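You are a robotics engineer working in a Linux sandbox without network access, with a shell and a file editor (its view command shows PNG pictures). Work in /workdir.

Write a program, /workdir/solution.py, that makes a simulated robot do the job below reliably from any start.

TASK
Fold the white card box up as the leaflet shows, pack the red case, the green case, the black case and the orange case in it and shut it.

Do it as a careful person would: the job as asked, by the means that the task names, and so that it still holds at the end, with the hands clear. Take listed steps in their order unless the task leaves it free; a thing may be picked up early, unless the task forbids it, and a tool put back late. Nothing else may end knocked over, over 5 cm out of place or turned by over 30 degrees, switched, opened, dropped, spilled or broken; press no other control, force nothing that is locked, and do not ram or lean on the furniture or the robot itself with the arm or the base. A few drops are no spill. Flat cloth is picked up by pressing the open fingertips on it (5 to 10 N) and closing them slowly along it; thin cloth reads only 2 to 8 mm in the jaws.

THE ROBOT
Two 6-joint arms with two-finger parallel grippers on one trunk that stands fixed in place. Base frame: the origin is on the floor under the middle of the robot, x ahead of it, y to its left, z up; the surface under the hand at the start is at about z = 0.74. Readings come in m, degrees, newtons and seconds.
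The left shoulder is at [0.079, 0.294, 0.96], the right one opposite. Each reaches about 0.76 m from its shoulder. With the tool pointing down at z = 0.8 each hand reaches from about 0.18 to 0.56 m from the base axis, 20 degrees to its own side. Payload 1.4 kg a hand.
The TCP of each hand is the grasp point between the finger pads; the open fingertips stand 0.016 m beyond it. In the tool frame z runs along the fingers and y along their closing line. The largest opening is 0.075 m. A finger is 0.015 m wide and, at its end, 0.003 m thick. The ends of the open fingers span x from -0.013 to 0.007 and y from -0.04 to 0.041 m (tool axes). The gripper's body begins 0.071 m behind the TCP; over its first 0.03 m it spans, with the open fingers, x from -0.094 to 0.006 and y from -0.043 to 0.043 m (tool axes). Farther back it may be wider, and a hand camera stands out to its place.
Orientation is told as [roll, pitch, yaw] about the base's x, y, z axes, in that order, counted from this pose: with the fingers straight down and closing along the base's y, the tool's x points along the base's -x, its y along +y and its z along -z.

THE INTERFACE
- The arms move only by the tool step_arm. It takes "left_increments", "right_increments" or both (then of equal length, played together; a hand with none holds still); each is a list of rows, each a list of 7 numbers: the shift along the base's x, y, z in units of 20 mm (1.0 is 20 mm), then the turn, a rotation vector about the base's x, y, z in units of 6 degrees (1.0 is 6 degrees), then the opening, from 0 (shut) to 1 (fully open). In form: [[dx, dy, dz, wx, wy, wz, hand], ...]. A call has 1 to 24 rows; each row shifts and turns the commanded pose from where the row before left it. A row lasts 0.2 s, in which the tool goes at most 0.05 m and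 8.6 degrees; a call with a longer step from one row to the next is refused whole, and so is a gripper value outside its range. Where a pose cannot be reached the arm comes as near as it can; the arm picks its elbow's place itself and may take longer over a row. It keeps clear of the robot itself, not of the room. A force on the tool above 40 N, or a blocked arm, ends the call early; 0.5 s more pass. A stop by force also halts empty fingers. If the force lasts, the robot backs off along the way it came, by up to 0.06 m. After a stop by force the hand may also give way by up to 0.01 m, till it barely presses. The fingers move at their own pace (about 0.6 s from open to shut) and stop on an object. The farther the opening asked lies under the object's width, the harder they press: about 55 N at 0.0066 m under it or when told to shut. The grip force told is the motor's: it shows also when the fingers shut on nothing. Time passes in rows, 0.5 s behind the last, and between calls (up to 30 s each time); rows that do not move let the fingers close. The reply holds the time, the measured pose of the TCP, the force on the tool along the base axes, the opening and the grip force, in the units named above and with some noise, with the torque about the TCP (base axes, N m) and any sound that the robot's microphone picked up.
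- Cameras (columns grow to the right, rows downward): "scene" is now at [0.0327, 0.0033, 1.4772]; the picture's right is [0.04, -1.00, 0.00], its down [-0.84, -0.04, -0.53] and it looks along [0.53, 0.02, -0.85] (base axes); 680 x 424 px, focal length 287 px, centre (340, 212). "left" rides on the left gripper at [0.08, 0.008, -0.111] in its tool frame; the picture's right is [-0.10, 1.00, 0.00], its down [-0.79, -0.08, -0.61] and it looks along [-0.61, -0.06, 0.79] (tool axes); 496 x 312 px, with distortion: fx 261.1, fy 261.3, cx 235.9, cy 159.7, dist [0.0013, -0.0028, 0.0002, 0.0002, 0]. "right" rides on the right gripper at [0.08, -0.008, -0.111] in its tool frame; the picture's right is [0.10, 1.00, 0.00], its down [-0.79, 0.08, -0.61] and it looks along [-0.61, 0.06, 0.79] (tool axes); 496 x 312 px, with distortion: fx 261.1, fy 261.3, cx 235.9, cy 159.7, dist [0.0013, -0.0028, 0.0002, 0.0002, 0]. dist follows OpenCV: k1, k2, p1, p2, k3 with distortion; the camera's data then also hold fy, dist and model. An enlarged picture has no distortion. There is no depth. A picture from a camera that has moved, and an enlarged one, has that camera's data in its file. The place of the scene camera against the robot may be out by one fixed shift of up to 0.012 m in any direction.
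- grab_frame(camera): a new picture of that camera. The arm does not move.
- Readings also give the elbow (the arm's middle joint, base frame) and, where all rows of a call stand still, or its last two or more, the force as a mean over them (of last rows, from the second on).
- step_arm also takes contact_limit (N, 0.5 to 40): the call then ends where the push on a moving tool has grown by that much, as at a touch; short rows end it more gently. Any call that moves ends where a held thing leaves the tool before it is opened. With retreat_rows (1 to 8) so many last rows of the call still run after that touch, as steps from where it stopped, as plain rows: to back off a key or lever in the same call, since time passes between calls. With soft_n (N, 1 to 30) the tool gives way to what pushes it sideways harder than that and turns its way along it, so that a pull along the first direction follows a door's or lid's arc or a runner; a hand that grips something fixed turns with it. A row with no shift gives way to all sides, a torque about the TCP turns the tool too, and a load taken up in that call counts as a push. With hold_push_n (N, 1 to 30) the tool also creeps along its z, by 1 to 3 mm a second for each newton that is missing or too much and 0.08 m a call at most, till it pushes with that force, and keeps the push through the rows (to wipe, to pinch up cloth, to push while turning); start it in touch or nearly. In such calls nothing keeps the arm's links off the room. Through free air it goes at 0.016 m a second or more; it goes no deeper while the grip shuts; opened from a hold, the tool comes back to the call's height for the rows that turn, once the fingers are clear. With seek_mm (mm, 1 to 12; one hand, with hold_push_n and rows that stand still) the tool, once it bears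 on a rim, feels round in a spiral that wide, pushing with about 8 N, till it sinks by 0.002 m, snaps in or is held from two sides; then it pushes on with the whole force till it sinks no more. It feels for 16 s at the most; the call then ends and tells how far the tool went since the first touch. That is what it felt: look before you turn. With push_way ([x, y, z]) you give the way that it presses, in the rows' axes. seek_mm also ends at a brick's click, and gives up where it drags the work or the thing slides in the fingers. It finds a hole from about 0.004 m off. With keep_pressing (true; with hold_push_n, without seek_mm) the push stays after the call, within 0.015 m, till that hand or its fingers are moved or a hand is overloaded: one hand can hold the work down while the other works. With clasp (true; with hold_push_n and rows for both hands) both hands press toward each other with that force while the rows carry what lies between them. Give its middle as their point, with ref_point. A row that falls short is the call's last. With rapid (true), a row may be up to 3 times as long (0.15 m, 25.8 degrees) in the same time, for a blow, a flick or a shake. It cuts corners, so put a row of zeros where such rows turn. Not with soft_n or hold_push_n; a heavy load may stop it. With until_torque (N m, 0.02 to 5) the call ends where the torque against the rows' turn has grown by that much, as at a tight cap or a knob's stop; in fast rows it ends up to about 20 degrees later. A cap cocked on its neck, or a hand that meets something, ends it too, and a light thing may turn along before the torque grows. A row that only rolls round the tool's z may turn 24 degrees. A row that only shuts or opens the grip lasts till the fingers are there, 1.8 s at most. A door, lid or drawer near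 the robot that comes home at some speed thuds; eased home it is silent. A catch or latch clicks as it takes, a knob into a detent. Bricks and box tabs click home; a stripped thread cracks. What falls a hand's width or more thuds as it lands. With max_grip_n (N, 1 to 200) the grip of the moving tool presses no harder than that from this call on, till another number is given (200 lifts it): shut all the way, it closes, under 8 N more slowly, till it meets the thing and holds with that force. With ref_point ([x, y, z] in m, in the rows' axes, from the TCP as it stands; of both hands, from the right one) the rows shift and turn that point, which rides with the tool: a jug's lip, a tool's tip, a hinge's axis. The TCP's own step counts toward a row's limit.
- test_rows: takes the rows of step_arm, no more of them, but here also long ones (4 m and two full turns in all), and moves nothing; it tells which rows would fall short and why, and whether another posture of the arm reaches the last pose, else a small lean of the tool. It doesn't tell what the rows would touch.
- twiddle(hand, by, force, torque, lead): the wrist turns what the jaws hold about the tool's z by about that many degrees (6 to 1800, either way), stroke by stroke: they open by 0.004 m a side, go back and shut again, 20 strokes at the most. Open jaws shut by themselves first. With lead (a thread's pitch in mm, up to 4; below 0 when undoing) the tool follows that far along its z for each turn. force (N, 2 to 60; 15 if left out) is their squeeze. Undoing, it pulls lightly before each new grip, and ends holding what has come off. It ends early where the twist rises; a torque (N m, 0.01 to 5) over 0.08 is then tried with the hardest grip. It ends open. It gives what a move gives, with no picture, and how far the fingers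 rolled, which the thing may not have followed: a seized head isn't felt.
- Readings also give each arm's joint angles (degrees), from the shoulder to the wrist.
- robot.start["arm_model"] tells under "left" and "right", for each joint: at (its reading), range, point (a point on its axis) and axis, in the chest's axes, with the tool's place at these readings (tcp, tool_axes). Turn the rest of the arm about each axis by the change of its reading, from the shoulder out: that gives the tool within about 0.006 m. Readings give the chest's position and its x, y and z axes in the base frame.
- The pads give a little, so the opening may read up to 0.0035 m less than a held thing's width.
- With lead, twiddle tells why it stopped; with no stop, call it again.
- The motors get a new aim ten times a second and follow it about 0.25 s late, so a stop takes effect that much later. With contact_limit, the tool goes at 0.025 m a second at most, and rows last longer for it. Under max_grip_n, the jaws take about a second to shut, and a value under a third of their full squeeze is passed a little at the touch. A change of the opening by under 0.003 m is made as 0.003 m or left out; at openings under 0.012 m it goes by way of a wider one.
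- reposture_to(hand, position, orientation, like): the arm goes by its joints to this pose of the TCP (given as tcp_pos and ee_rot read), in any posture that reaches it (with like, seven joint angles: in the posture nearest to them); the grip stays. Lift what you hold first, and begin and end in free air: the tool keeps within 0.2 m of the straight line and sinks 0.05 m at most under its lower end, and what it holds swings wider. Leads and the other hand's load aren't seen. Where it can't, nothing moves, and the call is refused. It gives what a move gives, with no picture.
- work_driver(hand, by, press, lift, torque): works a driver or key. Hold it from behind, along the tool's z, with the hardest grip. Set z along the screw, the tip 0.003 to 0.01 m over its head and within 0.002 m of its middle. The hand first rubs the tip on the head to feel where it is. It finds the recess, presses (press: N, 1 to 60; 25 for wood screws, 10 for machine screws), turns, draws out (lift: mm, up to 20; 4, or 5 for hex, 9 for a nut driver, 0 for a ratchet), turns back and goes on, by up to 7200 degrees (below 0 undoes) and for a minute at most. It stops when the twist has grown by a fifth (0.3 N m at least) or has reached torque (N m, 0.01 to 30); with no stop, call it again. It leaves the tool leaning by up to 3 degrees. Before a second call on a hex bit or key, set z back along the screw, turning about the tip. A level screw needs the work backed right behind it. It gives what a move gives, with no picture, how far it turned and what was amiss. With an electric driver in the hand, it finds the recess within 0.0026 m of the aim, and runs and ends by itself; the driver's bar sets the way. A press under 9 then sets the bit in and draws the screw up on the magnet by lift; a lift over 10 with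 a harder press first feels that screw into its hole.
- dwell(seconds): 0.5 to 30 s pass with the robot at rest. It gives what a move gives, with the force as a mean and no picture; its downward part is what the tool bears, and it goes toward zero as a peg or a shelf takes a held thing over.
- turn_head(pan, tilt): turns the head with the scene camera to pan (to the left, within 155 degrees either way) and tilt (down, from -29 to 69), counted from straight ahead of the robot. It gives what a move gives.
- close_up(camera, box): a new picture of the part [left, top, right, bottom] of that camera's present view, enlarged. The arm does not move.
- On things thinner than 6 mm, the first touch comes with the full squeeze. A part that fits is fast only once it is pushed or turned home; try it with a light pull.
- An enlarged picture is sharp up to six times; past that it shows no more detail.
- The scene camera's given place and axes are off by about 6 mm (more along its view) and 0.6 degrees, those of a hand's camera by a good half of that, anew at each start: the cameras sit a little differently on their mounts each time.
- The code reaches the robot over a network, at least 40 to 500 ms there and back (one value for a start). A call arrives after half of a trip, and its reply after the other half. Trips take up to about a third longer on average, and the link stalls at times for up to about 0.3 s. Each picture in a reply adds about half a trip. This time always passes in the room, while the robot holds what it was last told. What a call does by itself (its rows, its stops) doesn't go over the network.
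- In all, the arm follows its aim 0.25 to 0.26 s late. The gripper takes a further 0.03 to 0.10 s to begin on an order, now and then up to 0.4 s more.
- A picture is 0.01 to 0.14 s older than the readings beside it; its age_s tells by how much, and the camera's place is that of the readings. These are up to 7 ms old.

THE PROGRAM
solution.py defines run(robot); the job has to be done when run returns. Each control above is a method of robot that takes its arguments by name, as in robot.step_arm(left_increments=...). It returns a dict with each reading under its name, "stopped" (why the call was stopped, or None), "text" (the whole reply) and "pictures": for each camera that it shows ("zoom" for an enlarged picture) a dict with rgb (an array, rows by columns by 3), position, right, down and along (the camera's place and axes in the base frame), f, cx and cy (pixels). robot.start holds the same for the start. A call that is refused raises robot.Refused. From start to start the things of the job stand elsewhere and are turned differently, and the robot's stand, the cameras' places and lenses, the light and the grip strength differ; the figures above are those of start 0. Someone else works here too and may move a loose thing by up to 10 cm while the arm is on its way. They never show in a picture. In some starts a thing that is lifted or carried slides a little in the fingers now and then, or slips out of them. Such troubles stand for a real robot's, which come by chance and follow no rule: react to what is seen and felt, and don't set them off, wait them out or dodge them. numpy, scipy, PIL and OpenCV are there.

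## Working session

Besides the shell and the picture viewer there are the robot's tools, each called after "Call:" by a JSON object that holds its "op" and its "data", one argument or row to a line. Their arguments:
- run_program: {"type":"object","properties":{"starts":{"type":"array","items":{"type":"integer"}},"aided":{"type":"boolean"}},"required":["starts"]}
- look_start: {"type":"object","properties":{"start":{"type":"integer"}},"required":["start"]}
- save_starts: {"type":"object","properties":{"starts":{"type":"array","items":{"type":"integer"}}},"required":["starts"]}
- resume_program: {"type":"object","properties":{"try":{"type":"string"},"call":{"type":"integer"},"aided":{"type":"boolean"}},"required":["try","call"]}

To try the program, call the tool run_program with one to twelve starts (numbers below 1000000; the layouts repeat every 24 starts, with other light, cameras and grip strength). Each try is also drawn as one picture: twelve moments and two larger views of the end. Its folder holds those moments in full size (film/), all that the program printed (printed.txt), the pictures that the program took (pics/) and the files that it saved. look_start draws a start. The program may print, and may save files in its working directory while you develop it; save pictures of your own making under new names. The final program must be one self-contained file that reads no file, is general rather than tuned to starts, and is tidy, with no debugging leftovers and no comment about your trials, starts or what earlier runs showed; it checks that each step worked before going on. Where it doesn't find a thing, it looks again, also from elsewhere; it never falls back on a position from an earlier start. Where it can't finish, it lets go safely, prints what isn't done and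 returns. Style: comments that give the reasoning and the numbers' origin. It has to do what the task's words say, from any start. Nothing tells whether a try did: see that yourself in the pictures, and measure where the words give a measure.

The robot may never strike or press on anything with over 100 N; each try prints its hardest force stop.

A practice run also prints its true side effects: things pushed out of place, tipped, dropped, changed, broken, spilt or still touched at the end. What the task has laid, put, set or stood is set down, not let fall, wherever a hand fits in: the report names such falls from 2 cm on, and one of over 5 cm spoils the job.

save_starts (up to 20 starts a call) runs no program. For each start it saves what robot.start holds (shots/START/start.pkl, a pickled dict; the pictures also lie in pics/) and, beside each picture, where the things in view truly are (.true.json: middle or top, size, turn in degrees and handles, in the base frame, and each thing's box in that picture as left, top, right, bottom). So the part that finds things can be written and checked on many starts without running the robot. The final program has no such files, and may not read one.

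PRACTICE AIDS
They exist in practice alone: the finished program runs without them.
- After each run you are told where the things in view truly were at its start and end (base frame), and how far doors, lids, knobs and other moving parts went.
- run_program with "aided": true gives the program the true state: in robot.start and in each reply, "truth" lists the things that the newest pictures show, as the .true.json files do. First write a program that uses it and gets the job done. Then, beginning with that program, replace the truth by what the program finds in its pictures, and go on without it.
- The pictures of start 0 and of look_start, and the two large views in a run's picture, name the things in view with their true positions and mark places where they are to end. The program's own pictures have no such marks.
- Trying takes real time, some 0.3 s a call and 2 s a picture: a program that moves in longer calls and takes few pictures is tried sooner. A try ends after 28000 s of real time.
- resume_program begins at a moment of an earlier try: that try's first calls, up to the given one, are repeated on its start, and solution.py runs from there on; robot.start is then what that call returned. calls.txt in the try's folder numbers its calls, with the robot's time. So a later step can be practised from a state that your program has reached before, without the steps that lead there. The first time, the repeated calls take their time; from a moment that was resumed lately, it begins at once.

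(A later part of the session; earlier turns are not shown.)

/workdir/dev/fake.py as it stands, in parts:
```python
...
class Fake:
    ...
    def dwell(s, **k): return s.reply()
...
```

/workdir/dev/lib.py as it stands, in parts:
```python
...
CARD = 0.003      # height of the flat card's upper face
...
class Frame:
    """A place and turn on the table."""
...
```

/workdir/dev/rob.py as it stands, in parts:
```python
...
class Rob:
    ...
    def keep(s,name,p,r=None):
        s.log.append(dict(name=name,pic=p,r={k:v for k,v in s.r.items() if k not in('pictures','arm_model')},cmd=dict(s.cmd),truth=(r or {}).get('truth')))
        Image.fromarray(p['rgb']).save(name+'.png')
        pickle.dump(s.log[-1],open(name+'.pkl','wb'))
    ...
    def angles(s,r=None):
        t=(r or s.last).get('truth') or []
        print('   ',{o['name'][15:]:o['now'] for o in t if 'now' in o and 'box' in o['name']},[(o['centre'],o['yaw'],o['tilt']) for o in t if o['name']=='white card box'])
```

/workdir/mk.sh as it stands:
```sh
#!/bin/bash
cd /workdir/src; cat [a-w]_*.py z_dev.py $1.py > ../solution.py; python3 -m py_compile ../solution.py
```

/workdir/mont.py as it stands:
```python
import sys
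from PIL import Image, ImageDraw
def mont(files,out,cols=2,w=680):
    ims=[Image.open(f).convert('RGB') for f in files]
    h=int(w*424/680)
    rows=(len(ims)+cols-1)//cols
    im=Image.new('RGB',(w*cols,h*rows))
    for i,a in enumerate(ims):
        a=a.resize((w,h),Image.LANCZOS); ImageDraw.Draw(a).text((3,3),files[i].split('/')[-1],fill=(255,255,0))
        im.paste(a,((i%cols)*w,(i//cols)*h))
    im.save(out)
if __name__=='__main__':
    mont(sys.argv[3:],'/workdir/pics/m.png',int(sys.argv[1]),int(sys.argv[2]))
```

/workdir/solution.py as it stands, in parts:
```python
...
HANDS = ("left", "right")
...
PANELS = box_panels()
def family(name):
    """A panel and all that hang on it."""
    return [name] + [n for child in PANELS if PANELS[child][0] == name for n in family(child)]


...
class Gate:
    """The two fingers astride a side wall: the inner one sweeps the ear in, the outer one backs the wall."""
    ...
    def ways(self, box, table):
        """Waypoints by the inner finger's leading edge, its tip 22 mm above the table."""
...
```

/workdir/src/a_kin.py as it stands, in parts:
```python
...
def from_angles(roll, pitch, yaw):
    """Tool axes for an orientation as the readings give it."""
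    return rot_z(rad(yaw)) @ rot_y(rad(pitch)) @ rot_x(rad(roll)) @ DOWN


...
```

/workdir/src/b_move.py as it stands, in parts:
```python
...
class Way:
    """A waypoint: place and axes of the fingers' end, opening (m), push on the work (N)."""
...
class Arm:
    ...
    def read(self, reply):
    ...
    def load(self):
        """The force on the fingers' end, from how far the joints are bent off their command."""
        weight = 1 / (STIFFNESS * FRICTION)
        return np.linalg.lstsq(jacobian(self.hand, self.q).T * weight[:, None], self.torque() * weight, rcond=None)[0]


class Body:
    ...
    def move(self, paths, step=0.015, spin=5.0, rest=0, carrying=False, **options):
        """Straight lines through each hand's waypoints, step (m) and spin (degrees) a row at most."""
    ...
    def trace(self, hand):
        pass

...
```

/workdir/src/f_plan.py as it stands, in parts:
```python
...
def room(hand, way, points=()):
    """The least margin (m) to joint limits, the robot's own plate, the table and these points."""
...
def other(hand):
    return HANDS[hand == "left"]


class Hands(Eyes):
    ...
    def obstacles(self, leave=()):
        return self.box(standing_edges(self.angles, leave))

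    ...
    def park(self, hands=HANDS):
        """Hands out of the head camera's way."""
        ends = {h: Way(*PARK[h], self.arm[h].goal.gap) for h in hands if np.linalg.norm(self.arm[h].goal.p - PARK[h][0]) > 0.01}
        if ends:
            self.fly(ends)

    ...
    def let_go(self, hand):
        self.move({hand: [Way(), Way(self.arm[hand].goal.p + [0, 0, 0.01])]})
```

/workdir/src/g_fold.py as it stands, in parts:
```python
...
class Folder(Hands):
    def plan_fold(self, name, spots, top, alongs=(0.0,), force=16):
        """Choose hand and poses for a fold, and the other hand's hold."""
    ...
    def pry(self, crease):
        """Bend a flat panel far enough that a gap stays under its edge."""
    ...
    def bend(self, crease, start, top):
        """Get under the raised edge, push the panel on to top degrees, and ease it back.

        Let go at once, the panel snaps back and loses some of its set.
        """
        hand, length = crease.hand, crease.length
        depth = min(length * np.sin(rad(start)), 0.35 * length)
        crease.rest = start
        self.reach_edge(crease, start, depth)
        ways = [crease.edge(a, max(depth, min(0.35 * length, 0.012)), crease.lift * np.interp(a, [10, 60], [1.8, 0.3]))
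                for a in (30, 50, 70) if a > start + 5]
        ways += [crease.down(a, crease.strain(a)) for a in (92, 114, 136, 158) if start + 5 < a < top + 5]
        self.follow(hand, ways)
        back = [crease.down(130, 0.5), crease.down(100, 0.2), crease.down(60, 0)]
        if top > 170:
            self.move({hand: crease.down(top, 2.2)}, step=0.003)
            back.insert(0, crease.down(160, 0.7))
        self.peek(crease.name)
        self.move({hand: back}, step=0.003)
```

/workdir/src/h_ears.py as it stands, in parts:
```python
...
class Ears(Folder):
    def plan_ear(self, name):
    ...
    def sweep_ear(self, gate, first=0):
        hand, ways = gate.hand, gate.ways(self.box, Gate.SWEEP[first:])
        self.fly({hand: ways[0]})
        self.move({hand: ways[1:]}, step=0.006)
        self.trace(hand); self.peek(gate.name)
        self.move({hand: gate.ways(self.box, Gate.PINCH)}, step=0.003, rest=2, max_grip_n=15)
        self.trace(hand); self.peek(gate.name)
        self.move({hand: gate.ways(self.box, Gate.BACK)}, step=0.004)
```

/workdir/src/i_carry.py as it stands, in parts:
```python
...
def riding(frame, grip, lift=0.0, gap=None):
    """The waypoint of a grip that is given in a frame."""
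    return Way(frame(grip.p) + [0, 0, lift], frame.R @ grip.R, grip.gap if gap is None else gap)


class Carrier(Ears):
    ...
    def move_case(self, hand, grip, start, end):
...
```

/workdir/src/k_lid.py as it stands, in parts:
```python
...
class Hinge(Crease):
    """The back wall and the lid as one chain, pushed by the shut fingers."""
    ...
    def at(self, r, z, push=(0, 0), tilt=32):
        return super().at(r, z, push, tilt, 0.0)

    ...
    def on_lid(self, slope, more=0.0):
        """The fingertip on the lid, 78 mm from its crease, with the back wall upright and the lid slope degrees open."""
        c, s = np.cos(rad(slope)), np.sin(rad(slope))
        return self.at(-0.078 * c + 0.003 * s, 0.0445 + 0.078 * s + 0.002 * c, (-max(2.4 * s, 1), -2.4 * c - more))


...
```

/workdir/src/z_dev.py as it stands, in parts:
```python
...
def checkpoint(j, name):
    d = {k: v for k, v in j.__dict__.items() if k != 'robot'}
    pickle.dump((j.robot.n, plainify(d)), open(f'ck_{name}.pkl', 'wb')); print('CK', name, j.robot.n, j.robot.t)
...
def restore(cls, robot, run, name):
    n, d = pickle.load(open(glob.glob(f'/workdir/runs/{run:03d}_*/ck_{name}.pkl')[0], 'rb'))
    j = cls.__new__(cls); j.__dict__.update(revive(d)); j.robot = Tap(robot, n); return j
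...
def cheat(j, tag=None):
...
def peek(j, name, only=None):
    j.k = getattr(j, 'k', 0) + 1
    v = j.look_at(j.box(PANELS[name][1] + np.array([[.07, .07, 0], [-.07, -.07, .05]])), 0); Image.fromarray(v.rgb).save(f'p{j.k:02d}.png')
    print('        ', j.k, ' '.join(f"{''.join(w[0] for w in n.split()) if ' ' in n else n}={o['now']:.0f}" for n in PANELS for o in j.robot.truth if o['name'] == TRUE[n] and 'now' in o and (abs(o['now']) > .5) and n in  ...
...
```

Call:
{"op": "resume_program", "data": {
  "try": "063_start11",
  "call": 558,
  "aided": true
}}

```text
start 11: the program ran to its end; ended at 1205 s after 47 calls; force stops 0; side effects: none; picture: runs/067_start11/film.png
truly, at the start (base frame, m): white card box middle [0.408, -0.022, 0.741], turned -95.0 degrees; red case middle [0.374, 0.252, 0.749], turned 41.0 degrees; white card box inside top [0.41, -0.022, 0.743], turned -95.0 degrees; green case middle [0.328, 0.166, 0.749], turned -9.0 degrees; black case middle [0.371, -0.205, 0.749], turned 134.0 degrees; orange case middle [0.516, -0.233, 0.749], turned -113.0 degrees; white card box left front ear middle [0.332, 0.093, 0.741], turned to -0.0 degrees (shut 90.0, open 0.0); white card box left side middle [0.417, 0.086, 0.741], turned to 0.0 degrees (shut 90.0, open 0.0); white card box wall top middle [0.3, -0.013, 0.741], turned to -0.0 degrees (shut 90.0, open 0.0); white card box right front ear middle [0.315, -0.123, 0.741], turned to -0.0 degrees (shut 90.0, open 0.0); white card box front wall middle [0.325, -0.015, 0.741], turned to -0.0 degrees (shut 90.0, open 0.0); white card box inner wall middle [0.276, -0.011, 0.741], turned to 0.0 degrees (shut 90.0, open 0.0); white card box right side middle [0.4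, -0.13, 0.741], turned to 0.0 degrees (shut 90.0, open 0.0); white card box left back ear middle [0.499, 0.079, 0.741], turned to 0.0 degrees (shut 90.0, open 0.0); slim brass core middle [0.34, -0.33, 0.751], turned -90.0 degrees; white card box back wall middle [0.491, -0.028, 0.741], turned to -0.0 degrees (shut 90.0, open 0.0)
truly, at the end (base frame, m): white card box middle [0.361, 0.027, 0.741], turned -2.0 degrees; red case middle [0.393, 0.052, 0.752], turned -91.0 degrees; white card box inside top [0.361, 0.029, 0.743], turned -2.0 degrees; green case middle [0.334, 0.056, 0.752], turned -92.0 degrees; black case middle [0.329, 0.01, 0.752], turned 89.0 degrees; orange case middle [0.39, 0.007, 0.752], turned -2.0 degrees; stout brass core middle [0.34, -0.39, 0.751], turned -90.0 degrees; slim brass core middle [0.34, -0.33, 0.751], turned -90.0 degrees; pressure plate middle [0.325, -0.5, 0.744], turned -90.0 degrees; yellow mould half middle [0.43, -0.36, 0.748], turned -90.0 degrees; mould clamp middle [0.46, -0.5, 0.776], turned -90.0 degrees; thumb nut middle [0.34, -0.615, 0.747], turned -90.0 degrees; brass sprue bush middle [0.52, -0.36, 0.762], turned -90.0 degrees; bush block middle [0.52, -0.36, 0.75], turned -90.0 degrees; white card box left lid wing middle [0.281, 0.085, 0.828], turned to 92.0 degrees (shut 90.0, open 0.0); white card box lid middle [0.363, 0.098, 0.83], turned to 54.8 degrees (shut 90.0, open 0.0)
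truly, parts that move: white card box left front ear turns from 90 (shut) to 0 (open) degrees: -0 at the start, -0 to 90.8 on the way, 89.5 at the end; white card box left side turns from 90 (shut) to 0 (open) degrees: 0 at the start, 0 to 89.8 on the way, 89.8 at the end; white card box wall top turns from 90 (shut) to 0 (open) degrees: -0 at the start, -0 to 94.9 on the way, 94.9 at the end; white card box right front ear turns from 90 (shut) to 0 (open) degrees: -0 at the start, -0 to -0 on the way, -0 at the end; white card box front wall turns from 90 (shut) to 0 (open) degrees: -0 at the start, -0 to 90.6 on the way, 89.3 at the end; white card box inner wall turns from 90 (shut) to 0 (open) degrees: 0 at the start, 0 to 97.5 on the way, 84.1 at the end; white card box right side turns from 90 (shut) to 0 (open) degrees: 0 at the start, 0 to 89.8 on the way, 89.8 at the end; white card box left back ear turns from 90 (shut) to 0 (open) degrees: 0 at the start, 0 to 91.1 on the way, 89.3 at the end
0.0402 1 12 0 [-0.05  0.05  0.05] [ 0.52  0.   -0.85]
    r [-47.  58.  46.] miss [-1.  5. -3.] push [  0.   0. -24.] load [ 1.4 -0.1 24. ] 0.4
    l [216.  -6.   8.] miss [ 0.  0. -3.] push [0. 0. 0.] load [ 0.2 -0.1 -1. ] 2.5
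    l [203.  -4.  39.] miss [-5.  2.  2.] push [-3.7  0.   0.3] load [ 2.9  0.1 -0. ] 0.0
         1 lid=5 flap=96 lbe=91 lw=92 rw=96
    l [119.  -8.  63.] miss [-5. -2.  4.] push [-2.2  0.   0. ] load [ 1.5 -0.2  1.1] 0.0
         2 bw=51 lid=13 flap=96 lw=92 rw=96
    l [ 63.  -7. 124.] miss [-3. -1.  0.] push [-2.4  0.  -0. ] load [ 1.6 -0.2 -0.3] 0.0
         3 bw=83 lid=9 flap=96 lw=92 rw=96
    l [ 2. -6. 94.] miss [ 0.  0. -1.] push [-1.4  0.  -1.9] load [2.7 0.6 4.2] 0.0
         4 bw=91 lid=49 flap=96 lw=92 rbe=93 rw=96
CK half 578 1171.3
    l [ 2. -6. 93.] miss [ 1.  0. -1.] push [-1.4  0.  -1.9] load [2.8 0.6 4.1] 0.0
         5 bw=91 lid=49 flap=96 lw=92 rbe=93 rw=96
    l [-8. -6. 78.] miss [0. 0. 0.] push [-1.   0.  -2.2] load [1.3 0.1 3.1] 0.0
         6 bw=91 lid=63 flap=96 lw=92 rbe=93 rw=96
    r [-46.  50.  62.] miss [1. 0. 0.] push [ 1.5 -0.   0. ] load [-1.3  0.1  0.2] 0.7
         7 bw=91 lid=63 flap=121 lw=92 rbe=93 rw=96
    l [-13.  -6.  63.] miss [ 1. -0.  0.] push [-1.   0.  -3.4] load [1.5 0.1 4.2] 0.0
    r [-53.  52.  51.] miss [-2.  2. -3.] push [ 1.2 -0.   0. ] load [-1.6  0.2 -0.1] 0.7
         8 bw=91 lid=75 flap=119 lw=92 rbe=93 rw=96
         9 bw=91 lid=76 flap=98 lw=92 rbe=93 rw=96
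    l [-13.  -5.  49.] miss [ 2.  1. -4.] push [-1.   0.  -3.4] load [ 1.2 -0.   3.2] 0.0
         10 bw=91 lid=87 flap=96 lw=92 rbe=93 rw=96
    l [-12.  -3.  41.] miss [ 4.  3. -7.] push [-1.   0.  -5.4] load [ 0.9 -0.1  3.9] 0.0
         11 bw=91 lid=93 flap=97 lw=92 rbe=93 rw=96
    l [-12.  -3.  41.] miss [ 4.  3. -7.] push [ -1.    0.  -10.4] load [ 0.7 -0.1  8.8] 0.0
         12 bw=91 lid=93 flap=96 lw=92 rbe=93 rw=96
    l [-12.  -3.  40.] miss [ 4.  3. -8.] push [ -1.    0.  -17.4] load [ 0.5 -0.3 16.4] 0.0
         13 bw=91 lid=93 flap=97 lw=92 rbe=93 rw=96
CK down 597 1191.3
         14 bw=80 lid=63 flap=96 lw=92 rw=96
> end 1204 (0.3651, 0.0308, 88.3 deg) 0 ls=90 lfe=90 rs=90 rfe=90 rbe=79 fw=90 wt=90 iw=90 lbe=80 flap=96 lw=92 lid=55 rw=95
         15 lid=55 lw=92
```

```bash
cd /workdir; python3 - <<'E'
import pickle, json, glob
d=pickle.load(open('runs/067_start11/end.pkl','rb'))
for o in d['truth']:
    if 'box' in o['name']: print({k:v for k,v in o.items()})
t=json.load(open(glob.glob('shots/11/pics/*scene.true.json')[0]))
for o in (t if isinstance(t,list) else t.get('things',t)):
    if 'flap' in o['name'] or 'leaflet' in o['name'] or o['name'].endswith('lid'): print(o)
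E
ls pics | head -80; ls runs/001*/ runs/002*/ | head -40; tail -5 runs/067_start11/calls.txt
```

```text
{'name': 'white card box', 'centre': [0.361, 0.027, 0.741], 'size': [0.173, 0.123, 0.003], 'yaw': -2.0, 'tilt': 0, 'foot_top_z': [0.74, 0.743]}
{'name': 'white card box inside', 'top': [0.361, 0.029, 0.743], 'size': [0.146, 0.086], 'yaw': -2.0}
{'name': 'white card box left lid wing', 'centre': [0.281, 0.085, 0.828], 'handles': [[0.281, 0.072, 0.833]], 'moves': 'turns', 'axis': [-0.01, -0.3, 0.96], 'pivot': [0.281, 0.101, 0.83], 'now': 92.0, 'shut_open': [90.0, 0.0]}
{'name': 'white card box lid', 'centre': [0.363, 0.098, 0.83], 'moves': 'turns', 'axis': [1.0, -0.04, 0.0], 'pivot': [0.364, 0.115, 0.776], 'now': 54.8, 'shut_open': [90.0, 0.0]}
leaf.png
m.png
s11.png
starts.png
tops.png
tops2.png
runs/001_start0/:
calls.txt
film
film.png
pics
printed.txt
solution.py
z0.png
z1.png
z2.png
z3.png
z4.png
z5.png
601 1196.0 s test_rows
602 1200.3 s step_arm
603 1204.5 s step_arm
604 1204.7 s close_up
605 1205.1 s close_upls: cannot access 'runs/002*/': No such file or directory
```

View /workdir/pics/leaf.png

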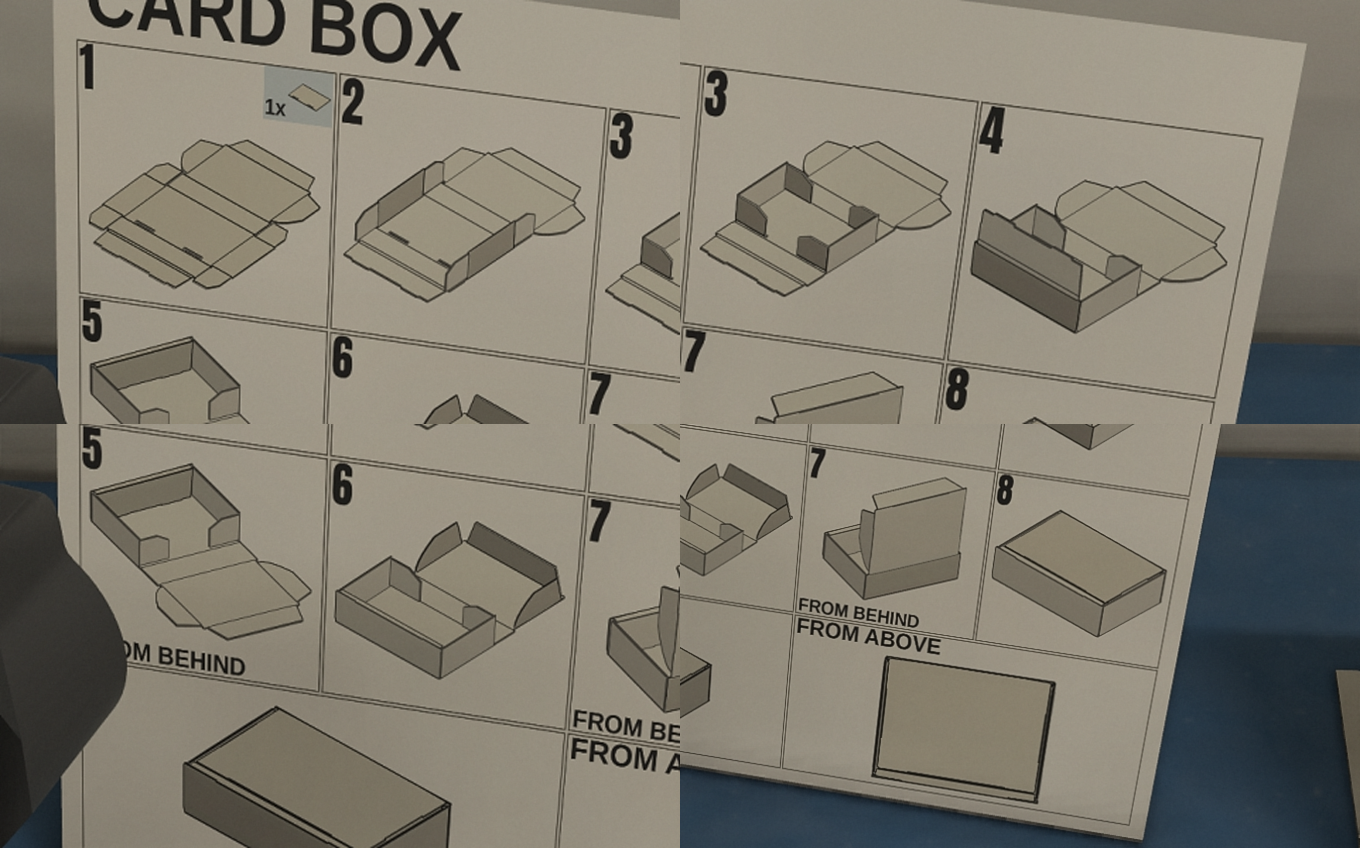

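```bash
cd /workdir; python3 mont.py 2 800 runs/067_start11/p08.png runs/067_start11/p10.png runs/067_start11/p13.png runs/067_start11/p14.png
```

```text
(no output)
```

View /workdir/pics/m.png

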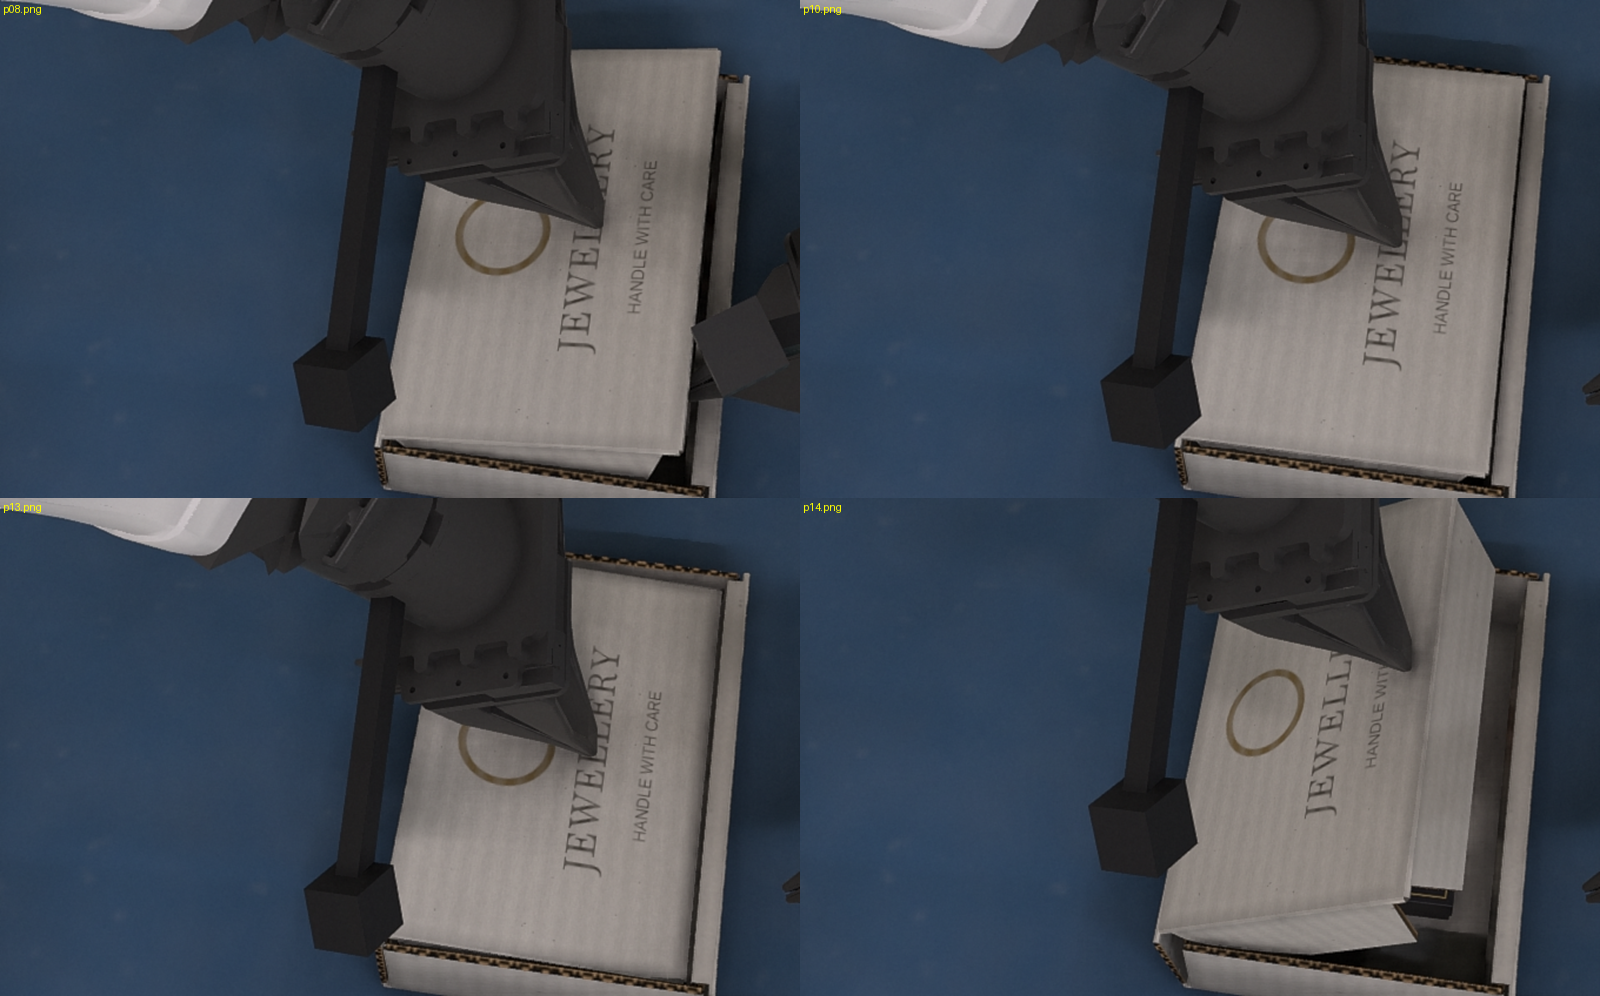

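```bash
cd /workdir; cat > src/x2.py <<'E'
def run(robot):
    j = restore(Closer, robot, 67, 'down'); j.k = 0; j.only = ('back wall', 'lid', 'flap', 'left wing', 'right wing', 'left back ear', 'right back ear')
    c = Hinge(j.box, 'left', 1, 12, 0)
    j.move({'left': c.on_lid(0, 28)}, step=.004); j.trace('left'); j.peek('back wall')
    j.move({'left': c.on_lid(0, 6)}, step=.004)
    for i in range(3): r = j.robot.dwell(seconds=30)
    print(r['text'][-300:])
    for s in (2, 5, 9):
        j.move({'left': c.on_lid(s, 0)}, step=.002, rest=3); j.trace('left'); j.peek('back wall')
    j.move({'left': [c.on_lid(25, -1), c.on_lid(45, -1.5), c.on_lid(70, -.8), c.at(.06, .12)]}, step=.005); j.peek('back wall')
    j.park(); j.peek('back wall'); j.robot.dwell(seconds=30); j.peek('back wall')
    print([o for o in j.robot.truth if o['name'].endswith(('lid', 'box'))])
E
./mk.sh x2
```

```text
(no output)
```

Call:
{"op": "resume_program", "data": {
  "try": "067_start11",
  "call": 597,
  "aided": true
}}

```text
start 11: the program ran to its end; ended at 1343 s after 21 calls; force stops 0; side effects: none; picture: runs/068_start11/film.png
truly, at the start (base frame, m): white card box middle [0.408, -0.022, 0.741], turned -95.0 degrees; red case middle [0.374, 0.252, 0.749], turned 41.0 degrees; white card box inside top [0.41, -0.022, 0.743], turned -95.0 degrees; green case middle [0.328, 0.166, 0.749], turned -9.0 degrees; black case middle [0.371, -0.205, 0.749], turned 134.0 degrees; orange case middle [0.516, -0.233, 0.749], turned -113.0 degrees; white card box left front ear middle [0.332, 0.093, 0.741], turned to -0.0 degrees (shut 90.0, open 0.0); white card box left side middle [0.417, 0.086, 0.741], turned to 0.0 degrees (shut 90.0, open 0.0); white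 card box wall top middle [0.3, -0.013, 0.741], turned to -0.0 degrees (shut 90.0, open 0.0); white card box right front ear middle [0.315, -0.123, 0.741], turned to -0.0 degrees (shut 90.0, open 0.0); white card box front wall middle [0.325, -0.015, 0.741], turned to -0.0 degrees (shut 90.0, open 0.0); white card box inner wall middle [0.276, -0.011, 0.741], turned to 0.0 degrees (shut 90.0, open 0.0); white card box right side middle [0.4, -0.13, 0.741], turned to 0.0 degrees (shut 90.0, open 0.0); white card box left back ear middle [0.499, 0.079, 0.741], turned to 0.0 degrees (shut 90.0, open 0.0); slim brass core middle [0.34, -0.33, 0.751], turned -90.0 degrees; white card box back wall middle [0.491, -0.028, 0.741], turned to -0.0 degrees (shut 90.0, open 0.0)
truly, at the end (base frame, m): white card box middle [0.361, 0.027, 0.741], turned -2.0 degrees; red case middle [0.393, 0.052, 0.752], turned -91.0 degrees; white card box inside top [0.361, 0.029, 0.743], turned -2.0 degrees; green case middle [0.334, 0.056, 0.752], turned -92.0 degrees; black case middle [0.329, 0.01, 0.752], turned 89.0 degrees; orange case middle [0.39, 0.007, 0.752], turned -2.0 degrees; stout brass core middle [0.34, -0.39, 0.751], turned -90.0 degrees; slim brass core middle [0.34, -0.33, 0.751], turned -90.0 degrees; pressure plate middle [0.325, -0.5, 0.744], turned -90.0 degrees; yellow mould half middle [0.43, -0.36, 0.748], turned -90.0 degrees; mould clamp middle [0.46, -0.5, 0.776], turned -90.0 degrees; thumb nut middle [0.34, -0.615, 0.747], turned -90.0 degrees; brass sprue bush middle [0.52, -0.36, 0.762], turned -90.0 degrees; bush block middle [0.52, -0.36, 0.75], turned -90.0 degrees; white card box lid middle [0.363, 0.096, 0.829], turned to 56.4 degrees (shut 90.0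, open 0.0); white card box left lid wing middle [0.281, 0.083, 0.827], turned to 92.0 degrees (shut 90.0, open 0.0)
truly, parts that move: white card box left front ear turns from 90 (shut) to 0 (open) degrees: -0 at the start, -0 to -0 on the way, -0 at the end; white card box left side turns from 90 (shut) to 0 (open) degrees: 0 at the start, 0 to 89.8 on the way, 89.7 at the end; white card box wall top turns from 90 (shut) to 0 (open) degrees: -0 at the start, -0 to 94.9 on the way, 94.9 at the end; white card box right front ear turns from 90 (shut) to 0 (open) degrees: -0 at the start, -0 to -0 on the way, -0 at the end; white card box front wall turns from 90 (shut) to 0 (open) degrees: -0 at the start, -0 to 90.6 on the way, 89.3 at the end; white card box inner wall turns from 90 (shut) to 0 (open) degrees: 0 at the start, 0 to 97.5 on the way, 84.2 at the end; white card box right side turns from 90 (shut) to 0 (open) degrees: 0 at the start, 0 to 89.8 on the way, 89.7 at the end; white card box left back ear turns from 90 (shut) to 0 (open) degrees: 0 at the start, 0 to 91.1 on the way, 91 at the end
    l [-13.   2.  35.] miss [  3.   8. -13.] push [ -1.    0.  -30.4] load [-1.9 -1.  27.6] 0.0
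         1 bw=91 lid=93 flap=97 lw=92 rbe=93 rw=96
02, 0.01, -0.01]
right_opening: 0.0007
right_grip_force: 0.1
right_joint angles: [22.9, 21.4, 0.0, 133.9, 12.2, 61.5, 91.4]
right_elbow: [0.167, -0.2553, 1.2061]
chest position: [-0.0002, 0.0001, 0.96]
chest axes: [[1.0, 0.0, 0.0001], [0.0, 1.0, 0.0], [-0.0001, 0.0, 1.0]]
head pan, tilt: [5.8, 51.8]
    l [-13.  -4.  45.] miss [ 3.  2. -6.] push [-1.   0.  -2.4] load [1.  0.  1.3] 0.0
         2 bw=90 lid=90 flap=96 lw=92 rbe=93 rw=96
    l [-12.  -4.  48.] miss [ 3.  1. -6.] push [-1.   0.  -2.4] load [ 0.8 -0.1  1.1] 0.0
         3 bw=90 lid=88 flap=96 lw=92 rbe=93 rw=96
    l [-11.  -5.  54.] miss [ 3.  1. -5.] push [-1.   0.  -2.4] load [ 1.  -0.1  1. ] 0.0
         4 bw=89 lid=84 flap=96 lw=92 rbe=93 rw=96
         5 bw=53 lid=56 flap=96 lw=92 rbe=88 rw=96
         6 lid=56 lw=92
         7 lid=56 lw=92
[{'name': 'white card box', 'centre': [0.361, 0.027, 0.741], 'size': [0.173, 0.123, 0.003], 'yaw': -2.0, 'tilt': 0, 'foot_top_z': [0.74, 0.743]}, {'name': 'white card box lid', 'centre': [0.363, 0.096, 0.829], 'moves': 'turns', 'axis': [1.0, -0.04, 0.0], 'pivot': [0.364, 0.115, 0.776], 'now': 56.4, 'shut_open': [90.0, 0.0]}]
```

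```bash
cd /workdir; cat > src/x1.py <<'E'
def run(robot):
    j = restore(Closer, robot, 48, 'wall'); j.k = 0; j.only = ('back wall', 'lid', 'flap', 'left wing', 'right wing', 'left back ear', 'right back ear')
    j.angles.update({'flap': 6, 'left wing': 5, 'right wing': 2})
    for name in ('left back ear', 'right back ear'):
        score, g, hold = j.plan_ear(name)
        j.hold(other(g.hand), hold)
        j.sweep_ear(g, 3)
        j.let_go(other(g.hand)); j.park()
    for name, spots, top in (('right wing', [(.135, 0.03), (.135, 0), (.17, .03)], 180), ('left wing', [(.135, -0.03), (.135, 0), (.17, -.03)], 180), ('flap', [(.13, 0), (.13, .04), (.13, -.04)], 100)):
        if name == 'flap': checkpoint(j, 'wings')
        score, c, hold = j.plan_fold(name, spots, 135, force=22)
        print(name, score, c.hand, c.flip, c.lean)
        j.hold(other(c.hand), hold, c.at(c.length + .012, .010))
        j.pry(c); j.peek(name)
        j.bend(c, 12, top); j.peek(name)
        j.let_go(other(c.hand)); j.angles[name] = 95; j.park(); cheat(j, name)
    checkpoint(j, 'flap')
    for name, hand, u, v in (('green', 'left', .017, .03), ('red', 'left', .017, -.03), ('black', 'right', -.024, .03), ('orange', 'right', -.024, -.03)):
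        ends = [Frame(*j.box(u, v, 0)[:2], j.box.yaw + k * np.pi / 2) for k in range(4)]
        for e in ends: e.origin = e.origin + [0, 0, CARD]
        best = (-1,)
        for q in range(4):
            for pitch in (0, -15, -30, 15):
                grip = Way((0, 0, 0.006), from_angles(0, pitch, 90 * q), 0.062)
                first = room(hand, riding(j.cases[name], grip))
                for e in ends:
                    w = riding(e, grip, 0, .05)
                    if abs(w.R[:, 1] @ j.box.R[:, 1]) < .9: continue
                    sc = min(first, room(hand, w, j.obstacles()), .01) - 1e-4 * abs(pitch)
                    best = max(best, (sc, grip, e, q, pitch), key=lambda o: o[0])
        j.move_case(hand, best[1], j.cases[name], best[2])
        j.park([hand])
    cheat(j, 'packed'); j.peek('back wall')
    checkpoint(j, 'ready')
E
sed -i "/self.trace(hand)$/d" src/i_carry.py; ./mk.sh x1; python3 dev/fake.py | tail -5
```

```text
Traceback (most recent call last):
  File "/workdir/dev/fake.py", line 43, in <module>
    S.run(f)
    ~~~~~^^^
  File "/workdir/solution.py", line 1366, in run
    j.hold(other(g.hand), hold)
                 ^^^^^^
AttributeError: 'NoneType' object has no attribute 'hand'
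```

Call:
{"op": "resume_program", "data": {
  "try": "048_start11",
  "call": 305,
  "aided": true
}}

```text
start 11: the program crashed; ended at 617 s after 0 calls; force stops 0; side effects: none; picture: runs/069_start11/film.png
truly, at the start (base frame, m): white card box middle [0.408, -0.022, 0.741], turned -95.0 degrees; red case middle [0.374, 0.252, 0.749], turned 41.0 degrees; white card box inside top [0.41, -0.022, 0.743], turned -95.0 degrees; green case middle [0.328, 0.166, 0.749], turned -9.0 degrees; black case middle [0.371, -0.205, 0.749], turned 134.0 degrees; orange case middle [0.516, -0.233, 0.749], turned -113.0 degrees; white card box left front ear middle [0.332, 0.093, 0.741], turned to -0.0 degrees (shut 90.0, open 0.0); white card box left side middle [0.417, 0.086, 0.741], turned to 0.0 degrees (shut 90.0, open 0.0); white card box wall top middle [0.3, -0.013, 0.741], turned to -0.0 degrees (shut 90.0, open 0.0); white card box right front ear middle [0.315, -0.123, 0.741], turned to -0.0 degrees (shut 90.0, open 0.0); white card box front wall middle [0.325, -0.015, 0.741], turned to -0.0 degrees (shut 90.0, open 0.0); white card box inner wall middle [0.276, -0.011, 0.741], turned to 0.0 degrees (shut 90.0, open 0.0); white card box right side middle [0.4, -0.13, 0.741], turned to 0.0 degrees (shut 90.0, open 0.0); white card box left back ear middle [0.499, 0.079, 0.741], turned to 0.0 degrees (shut 90.0, open 0.0); slim brass core middle [0.34, -0.33, 0.751], turned -90.0 degrees; white card box back wall middle [0.491, -0.028, 0.741], turned to -0.0 degrees (shut 90.0, open 0.0)
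truly, at the end (base frame, m): white card box middle [0.357, 0.03, 0.742], turned 0.0 degrees; red case middle [0.408, 0.354, 0.749], turned -1.0 degrees; white card box inside top [0.357, 0.031, 0.743], turned 0.0 degrees; green case middle [0.329, 0.357, 0.749], turned -1.0 degrees; black case middle [0.269, -0.268, 0.749], turned -1.0 degrees; orange case middle [0.516, -0.233, 0.749], turned -113.0 degrees; stout brass core middle [0.34, -0.39, 0.751], turned -90.0 degrees; slim brass core middle [0.34, -0.33, 0.751], turned -90.0 degrees; pressure plate middle [0.325, -0.5, 0.744], turned -90.0 degrees; white card box lid flap middle [0.358, 0.264, 0.743], turned to 6.3 degrees (shut 90.0, open 0.0); yellow mould half middle [0.43, -0.36, 0.748], turned -90.0 degrees; white card box left lid wing middle [0.26, 0.194, 0.743], turned to 5.0 degrees (shut 90.0, open 0.0); mould clamp middle [0.46, -0.5, 0.776], turned -90.0 degrees; thumb nut middle [0.34, -0.615, 0.747], turned -90.0 degrees; white card box lid middle [0.358, 0.191, 0.742], turned to -0.1 degrees (shut 90.0, open 0.0); brass sprue bush middle [0.52, -0.36, 0.762], turned -90.0 degrees
truly, parts that move: white card box left front ear turns from 90 (shut) to 0 (open) degrees: -0 at the start, -1.6 to 141.3 on the way, 89.5 at the end; white card box left side turns from 90 (shut) to 0 (open) degrees: 0 at the start, 0 to 135.1 on the way, 88.7 at the end; white card box wall top turns from 90 (shut) to 0 (open) degrees: -0 at the start, -0 to 89.4 on the way, 81.6 at the end; white card box right front ear turns from 90 (shut) to 0 (open) degrees: -0 at the start, -0.2 to 143.7 on the way, 89.5 at the end; white card box front wall turns from 90 (shut) to 0 (open) degrees: -0 at the start, -0.1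 to 90.4 on the way, 89.4 at the end; white card box inner wall turns from 90 (shut) to 0 (open) degrees: 0 at the start, 0 to 109.3 on the way, 97.4 at the end; white card box right side turns from 90 (shut) to 0 (open) degrees: 0 at the start, 0 to 134.2 on the way, 88.7 at the end; white card box left back ear turns from 90 (shut) to 0 (open) degrees: 0 at the start, -1.6 to 152.1 on the way, 80.2 at the end
Traceback (most recent call last):
  File "solution.py", line 1366, in run
    j.hold(other(g.hand), hold)
                 ^^^^^^
AttributeError: 'NoneType' object has no attribute 'hand'
```

```bash
cd /workdir; cat > /tmp/t.py <<'E'
import sys; sys.path.insert(0,'/workdir')
from solution import *
class R: start={}; Refused=Exception
j=restore(Closer,R(),48,'wall'); print(j.angles,j.box)
for name in ('left back ear','right back ear'):
    points=j.obstacles(family(PANELS[name][0]))
    for hand in HANDS:
        for flip in (1,-1):
            print(name,hand,flip,[np.round([room(hand,w,points)*1000 for w in Gate(name,hand,flip,p).ways(j.box,[Gate.SWEEP[i] for i in (0,2,3,4,7)])]).min() for p in (-20,-10,0,10,20,30)])
    print(j.plan_ear(name))
E
python3 /tmp/t.py
```

```text
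{'left side': 90, 'left front ear': 90, 'right side': 90, 'right front ear': 90, 'right back ear': 79.4, 'front wall': 90, 'wall top': 90, 'inner wall': 90, 'back wall': 0.0, 'left back ear': 80.4, 'flap': 6.3, 'left wing': 5.0, 'lid': -0.1, 'right wing': 2.1} (0.3611, 0.0338, 90.3 deg)
left back ear left 1 [np.float64(-1000.0), np.float64(-1000.0), np.float64(-1000.0), np.float64(-1000.0), np.float64(-1000.0), np.float64(-1000.0)]
left back ear left -1 [np.float64(-14.0), np.float64(-11.0), np.float64(-6.0), np.float64(-3.0), np.float64(-3.0), np.float64(-3.0)]
left back ear right 1 [np.float64(-3.0), np.float64(-3.0), np.float64(-6.0), np.float64(-1000.0), np.float64(-1000.0), np.float64(-1000.0)]
left back ear right -1 [np.float64(-1000.0), np.float64(-1000.0), np.float64(-1000.0), np.float64(-1000.0), np.float64(-1000.0), np.float64(-1000.0)]
(-1, None, None)
right back ear left 1 [np.float64(-1000.0), np.float64(-1000.0), np.float64(0.0), np.float64(7.0), np.float64(13.0), np.float64(18.0)]
right back ear left -1 [np.float64(-1000.0), np.float64(-1000.0), np.float64(-1000.0), np.float64(9.0), np.float64(6.0), np.float64(12.0)]
right back ear right 1 [np.float64(-1000.0), np.float64(-1000.0), np.float64(-1000.0), np.float64(-1000.0), np.float64(-1000.0), np.float64(-1000.0)]
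right back ear right -1 [np.float64(-1000.0), np.float64(-1000.0), np.float64(-1000.0), np.float64(-1000.0), np.float64(-1000.0), np.float64(-1000.0)]
(np.float64(0.019696615786560543), <solution.Gate object at 0x7f023cbae950>, <solution.Way object at 0x7f023cb47540>)
```

```bash
cd /workdir; python3 - <<'E'
s=open('src/x1.py').read()
s=s.replace("""        score, g, hold = j.plan_ear(name)
""","""        keep = dict(j.angles); j.angles = {**keep, 'front wall': 0, 'wall top': 0, 'inner wall': 0}
        score, g, hold = j.plan_ear(name); j.angles = keep; print(score, g.hand, g.flip, g.pitch)
""")
open('src/x1.py','w').write(s)
E
./mk.sh x1; python3 dev/fake.py | tail -12
```

```text
Traceback (most recent call last):
  File "/workdir/dev/fake.py", line 43, in <module>
    S.run(f)
    ~~~~~^^^
  File "/workdir/solution.py", line 1366, in run
    score, g, hold = j.plan_ear(name); j.angles = keep; print(score, g.hand, g.flip, g.pitch)
                                                                     ^^^^^^
AttributeError: 'NoneType' object has no attribute 'hand'
```

```bash
cd /workdir; python3 - <<'E'
s=open('src/x1.py').read()
s=s.replace("""        keep = dict(j.angles); j.angles = {**keep, 'front wall': 0, 'wall top': 0, 'inner wall': 0}
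        score, g, hold = j.plan_ear(name); j.angles = keep;""","""        keep = j.box; j.box = Frame(keep.x + .005, keep.y, keep.yaw - .04)
        score, g, hold = j.plan_ear(name); j.box = keep;""")
open('src/x1.py','w').write(s)
E
./mk.sh x1; python3 dev/fake.py | tail -12
```

```text
0.011542450751379852 left -1 30
0.019545576740963376 left 1 10
right wing 0.028379404495144853 left -1 0
  pry 11.387448680351909 0.6021662155083485 [-74.22   3.57] [ 0.38 -0.23  0.39]
      12 [-75.78  20.24] 36 [ 0.56 -0.04  1.25]Traceback (most recent call last):
  File "/workdir/dev/fake.py", line 43, in <module>
    S.run(f)
    ~~~~~^^^
  File "/workdir/solution.py", line 1376, in run
    j.bend(c, 12, top); j.peek(name)
    ~~~~~~^^^^^^^^^^^^
  File "/workdir/solution.py", line 991, in bend
    self.follow(hand, ways)
    ~~~~~~~~~~~^^^^^^^^^^^^
  File "/workdir/solution.py", line 315, in follow
    raise Trouble("the fingertip has lost the panel" if lag < 0 else "the panel doesn't give way")
solution.Trouble: the fingertip has lost the panel
```

Call:
{"op": "resume_program", "data": {
  "try": "048_start11",
  "call": 305,
  "aided": true
}}

```text
start 11: the program crashed; ended at 730 s after 51 calls; force stops 0; side effects: order box lid is still touched; picture: runs/070_start11/film.png
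truly, at the start (base frame, m): white card box middle [0.408, -0.022, 0.741], turned -95.0 degrees; red case middle [0.374, 0.252, 0.749], turned 41.0 degrees; white card box inside top [0.41, -0.022, 0.743], turned -95.0 degrees; green case middle [0.328, 0.166, 0.749], turned -9.0 degrees; black case middle [0.371, -0.205, 0.749], turned 134.0 degrees; orange case middle [0.516, -0.233, 0.749], turned -113.0 degrees; white card box left front ear middle [0.332, 0.093, 0.741], turned to -0.0 degrees (shut 90.0, open 0.0); white card box left side middle [0.417, 0.086, 0.741], turned to 0.0 degrees (shut 90.0, open 0.0); white card box wall top middle [0.3, -0.013, 0.741], turned to -0.0 degrees (shut 90.0, open 0.0); white card box right front ear middle [0.315, -0.123, 0.741], turned to -0.0 degrees (shut 90.0, open 0.0); white card box front wall middle [0.325, -0.015, 0.741], turned to -0.0 degrees (shut 90.0, open 0.0); white card box inner wall middle [0.276, -0.011, 0.741], turned to 0.0 degrees (shut 90.0, open 0.0); white card box right side middle [0.4, -0.13, 0.741], turned to 0.0 degrees (shut 90.0, open 0.0); white card box left back ear middle [0.499, 0.079, 0.741], turned to 0.0 degrees (shut 90.0, open 0.0); slim brass core middle [0.34, -0.33, 0.751], turned -90.0 degrees; white card box back wall middle [0.491, -0.028, 0.741], turned to -0.0 degrees (shut 90.0, open 0.0)
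truly, at the end (base frame, m): white card box middle [0.357, 0.03, 0.742], turned 0.0 degrees; red case middle [0.408, 0.354, 0.749], turned -1.0 degrees; white card box inside top [0.357, 0.031, 0.743], turned 0.0 degrees; green case middle [0.329, 0.357, 0.749], turned -1.0 degrees; black case middle [0.269, -0.268, 0.749], turned -1.0 degrees; orange case middle [0.516, -0.233, 0.749], turned -113.0 degrees; white card box right lid wing middle [0.428, 0.193, 0.752], turned to 139.7 degrees (shut 90.0, open 0.0); white card box lid middle [0.358, 0.191, 0.741], turned to 0.1 degrees (shut 90.0, open 0.0); white card box back wall middle [0.358, 0.113, 0.741], turned to -0.1 degrees (shut 90.0, open 0.0); white card box left lid wing middle [0.26, 0.194, 0.743], turned to 5.0 degrees (shut 90.0, open 0.0); white card box left back ear middle [0.295, 0.087, 0.764], turned to 93.3 degrees (shut 90.0, open 0.0); white card box lid flap middle [0.358, 0.264, 0.743], turned to 6.3 degrees (shut 90.0, open 0.0); white card box right back ear middle [0.42, 0.086, 0.764], turned to 92.6 degrees (shut 90.0, open 0.0); white card box left side middle [0.27, 0.03, 0.763], turned to 88.5 degrees (shut 90.0, open 0.0); white card box right side middle [0.444, 0.029, 0.763], turned to 88.6 degrees (shut 90.0, open 0.0); white card box inner wall middle [0.357, -0.025, 0.764], turned to 97.5 degrees (shut 90.0, open 0.0)
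truly, parts that move: white card box left front ear turns from 90 (shut) to 0 (open) degrees: -0 at the start, -0 to 89.9 on the way, 89.9 at the end; white card box left side turns from 90 (shut) to 0 (open) degrees: 0 at the start, 0 to 89.3 on the way, 88.5 at the end; white card box wall top turns from 90 (shut) to 0 (open) degrees: -0 at the start, -0 to 81.6 on the way, 81.5 at the end; white card box right front ear turns from 90 (shut) to 0 (open) degrees: -0 at the start, -0 to 89.5 on the way, 89.5 at the end; white card box front wall turns from 90 (shut) to 0 (open) degrees: -0 at the start, -0 to 89.4 on the way, 89.4 at the end; white card box inner wall turns from 90 (shut) to 0 (open) degrees: 0 at the start, 0 to 97.5 on the way, 97.5 at the end; white card box right side turns from 90 (shut) to 0 (open) degrees: 0 at the start, 0 to 88.7 on the way, 88.6 at the end; white card box left back ear turns from 90 (shut) to 0 (open) degrees: 0 at the start, 0 to 172 on the way, 93.3 at the end
0.011542450751379852 left -1 30
    l [28. 74. 27.] miss [-14.  -1.   5.] push [-2.3  0.   0. ] load [0.5 0.6 0.1] 31.7
         1 lbe=144 rbe=79
    l [33. 86. 26.] miss [-9.  1.  4.] push [-1. -0.  0.] load [0.1 0.9 2.2] 6.1
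         2 lbe=172 rbe=79
0.019545576740963376 left 1 10
    l [ 27. -78.  26.] miss [-9. -2.  5.] push [-2.3  0.   0. ] load [ 1.   0.  -0.1] 31.0
         3 lbe=93 rbe=148 rw=2
    l [ 30. -85.  25.] miss [-6. -0.  3.] push [-1. -0.  0.] load [0.5 0.3 0.8] 6.8
         4 lbe=93 rbe=172 rw=2
right wing 0.028379404495144853 left -1 0
  pry 11.387448680351909 0.4016124501908802 [38.14 -4.24] [12.07 -0.65 -0.67]
      12 [37.05  8.56] 15 [12.27 -0.17 -1.47]
      18 [35.51 10.7 ] 18 [12.28 -0.2  -0.29]
      24 [33.48 12.29] 21 [12.06 -0.18  1.03]
      30 [31.23 15.41] 27 [11.83 -0.36  1.64]
         5 flap=6 lbe=93 lw=5 rbe=93 rw=16
    l [173. -90.   9.] miss [ 0. -1. -0.] push [0.  4.2 0.6] load [ 0.1 -4.3  0.1] 44.6
    l [173. -86.  15.] miss [ 0. -4. -2.] push [0.  3.8 0.4] load [ 0.  -4.2 -0.2] 44.6
    l [173. -76.  23.] miss [ 0. -4. -0.] push [0.  3.5 0. ] load [-0.  -3.9  0.2] 44.3
    l [174. -40.  25.] miss [ 1. 21. -1.] push [ 0.   6.6 -0.2] load [-0.2 -4.6 -0.4] 44.3
Traceback (most recent call last):
  File "solution.py", line 1376, in run
    j.bend(c, 12, top); j.peek(name)
    ~~~~~~^^^^^^^^^^^^
  File "solution.py", line 991, in bend
    self.follow(hand, ways)
    ~~~~~~~~~~~^^^^^^^^^^^^
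  File "solution.py", line 315, in follow
    raise Trouble("the fingertip has lost the panel" if lag < 0 else "the panel doesn't give way")
<run_path>.Trouble: the fingertip has lost the panel
```

```bash
cd /workdir; sed -i 's/crease.down(a, crease.strain(a)) for a/crease.down(a, 0.8 * crease.strain(a)) for a/' src/g_fold.py; sed -i "s/        j.pry(c); j.peek(name)/        j.pry(c)/; s/^    for name, spots, top in/    checkpoint(j, 'ears')\n&/" src/x1.py; sed -i "/print('     ', angle/d; /print('  pry'/d" src/g_fold.py; sed -i 's/^        self.trace(hand); self.peek(gate.name)$//' src/h_ears.py; ./mk.sh x1
```

```text
(no output)
```

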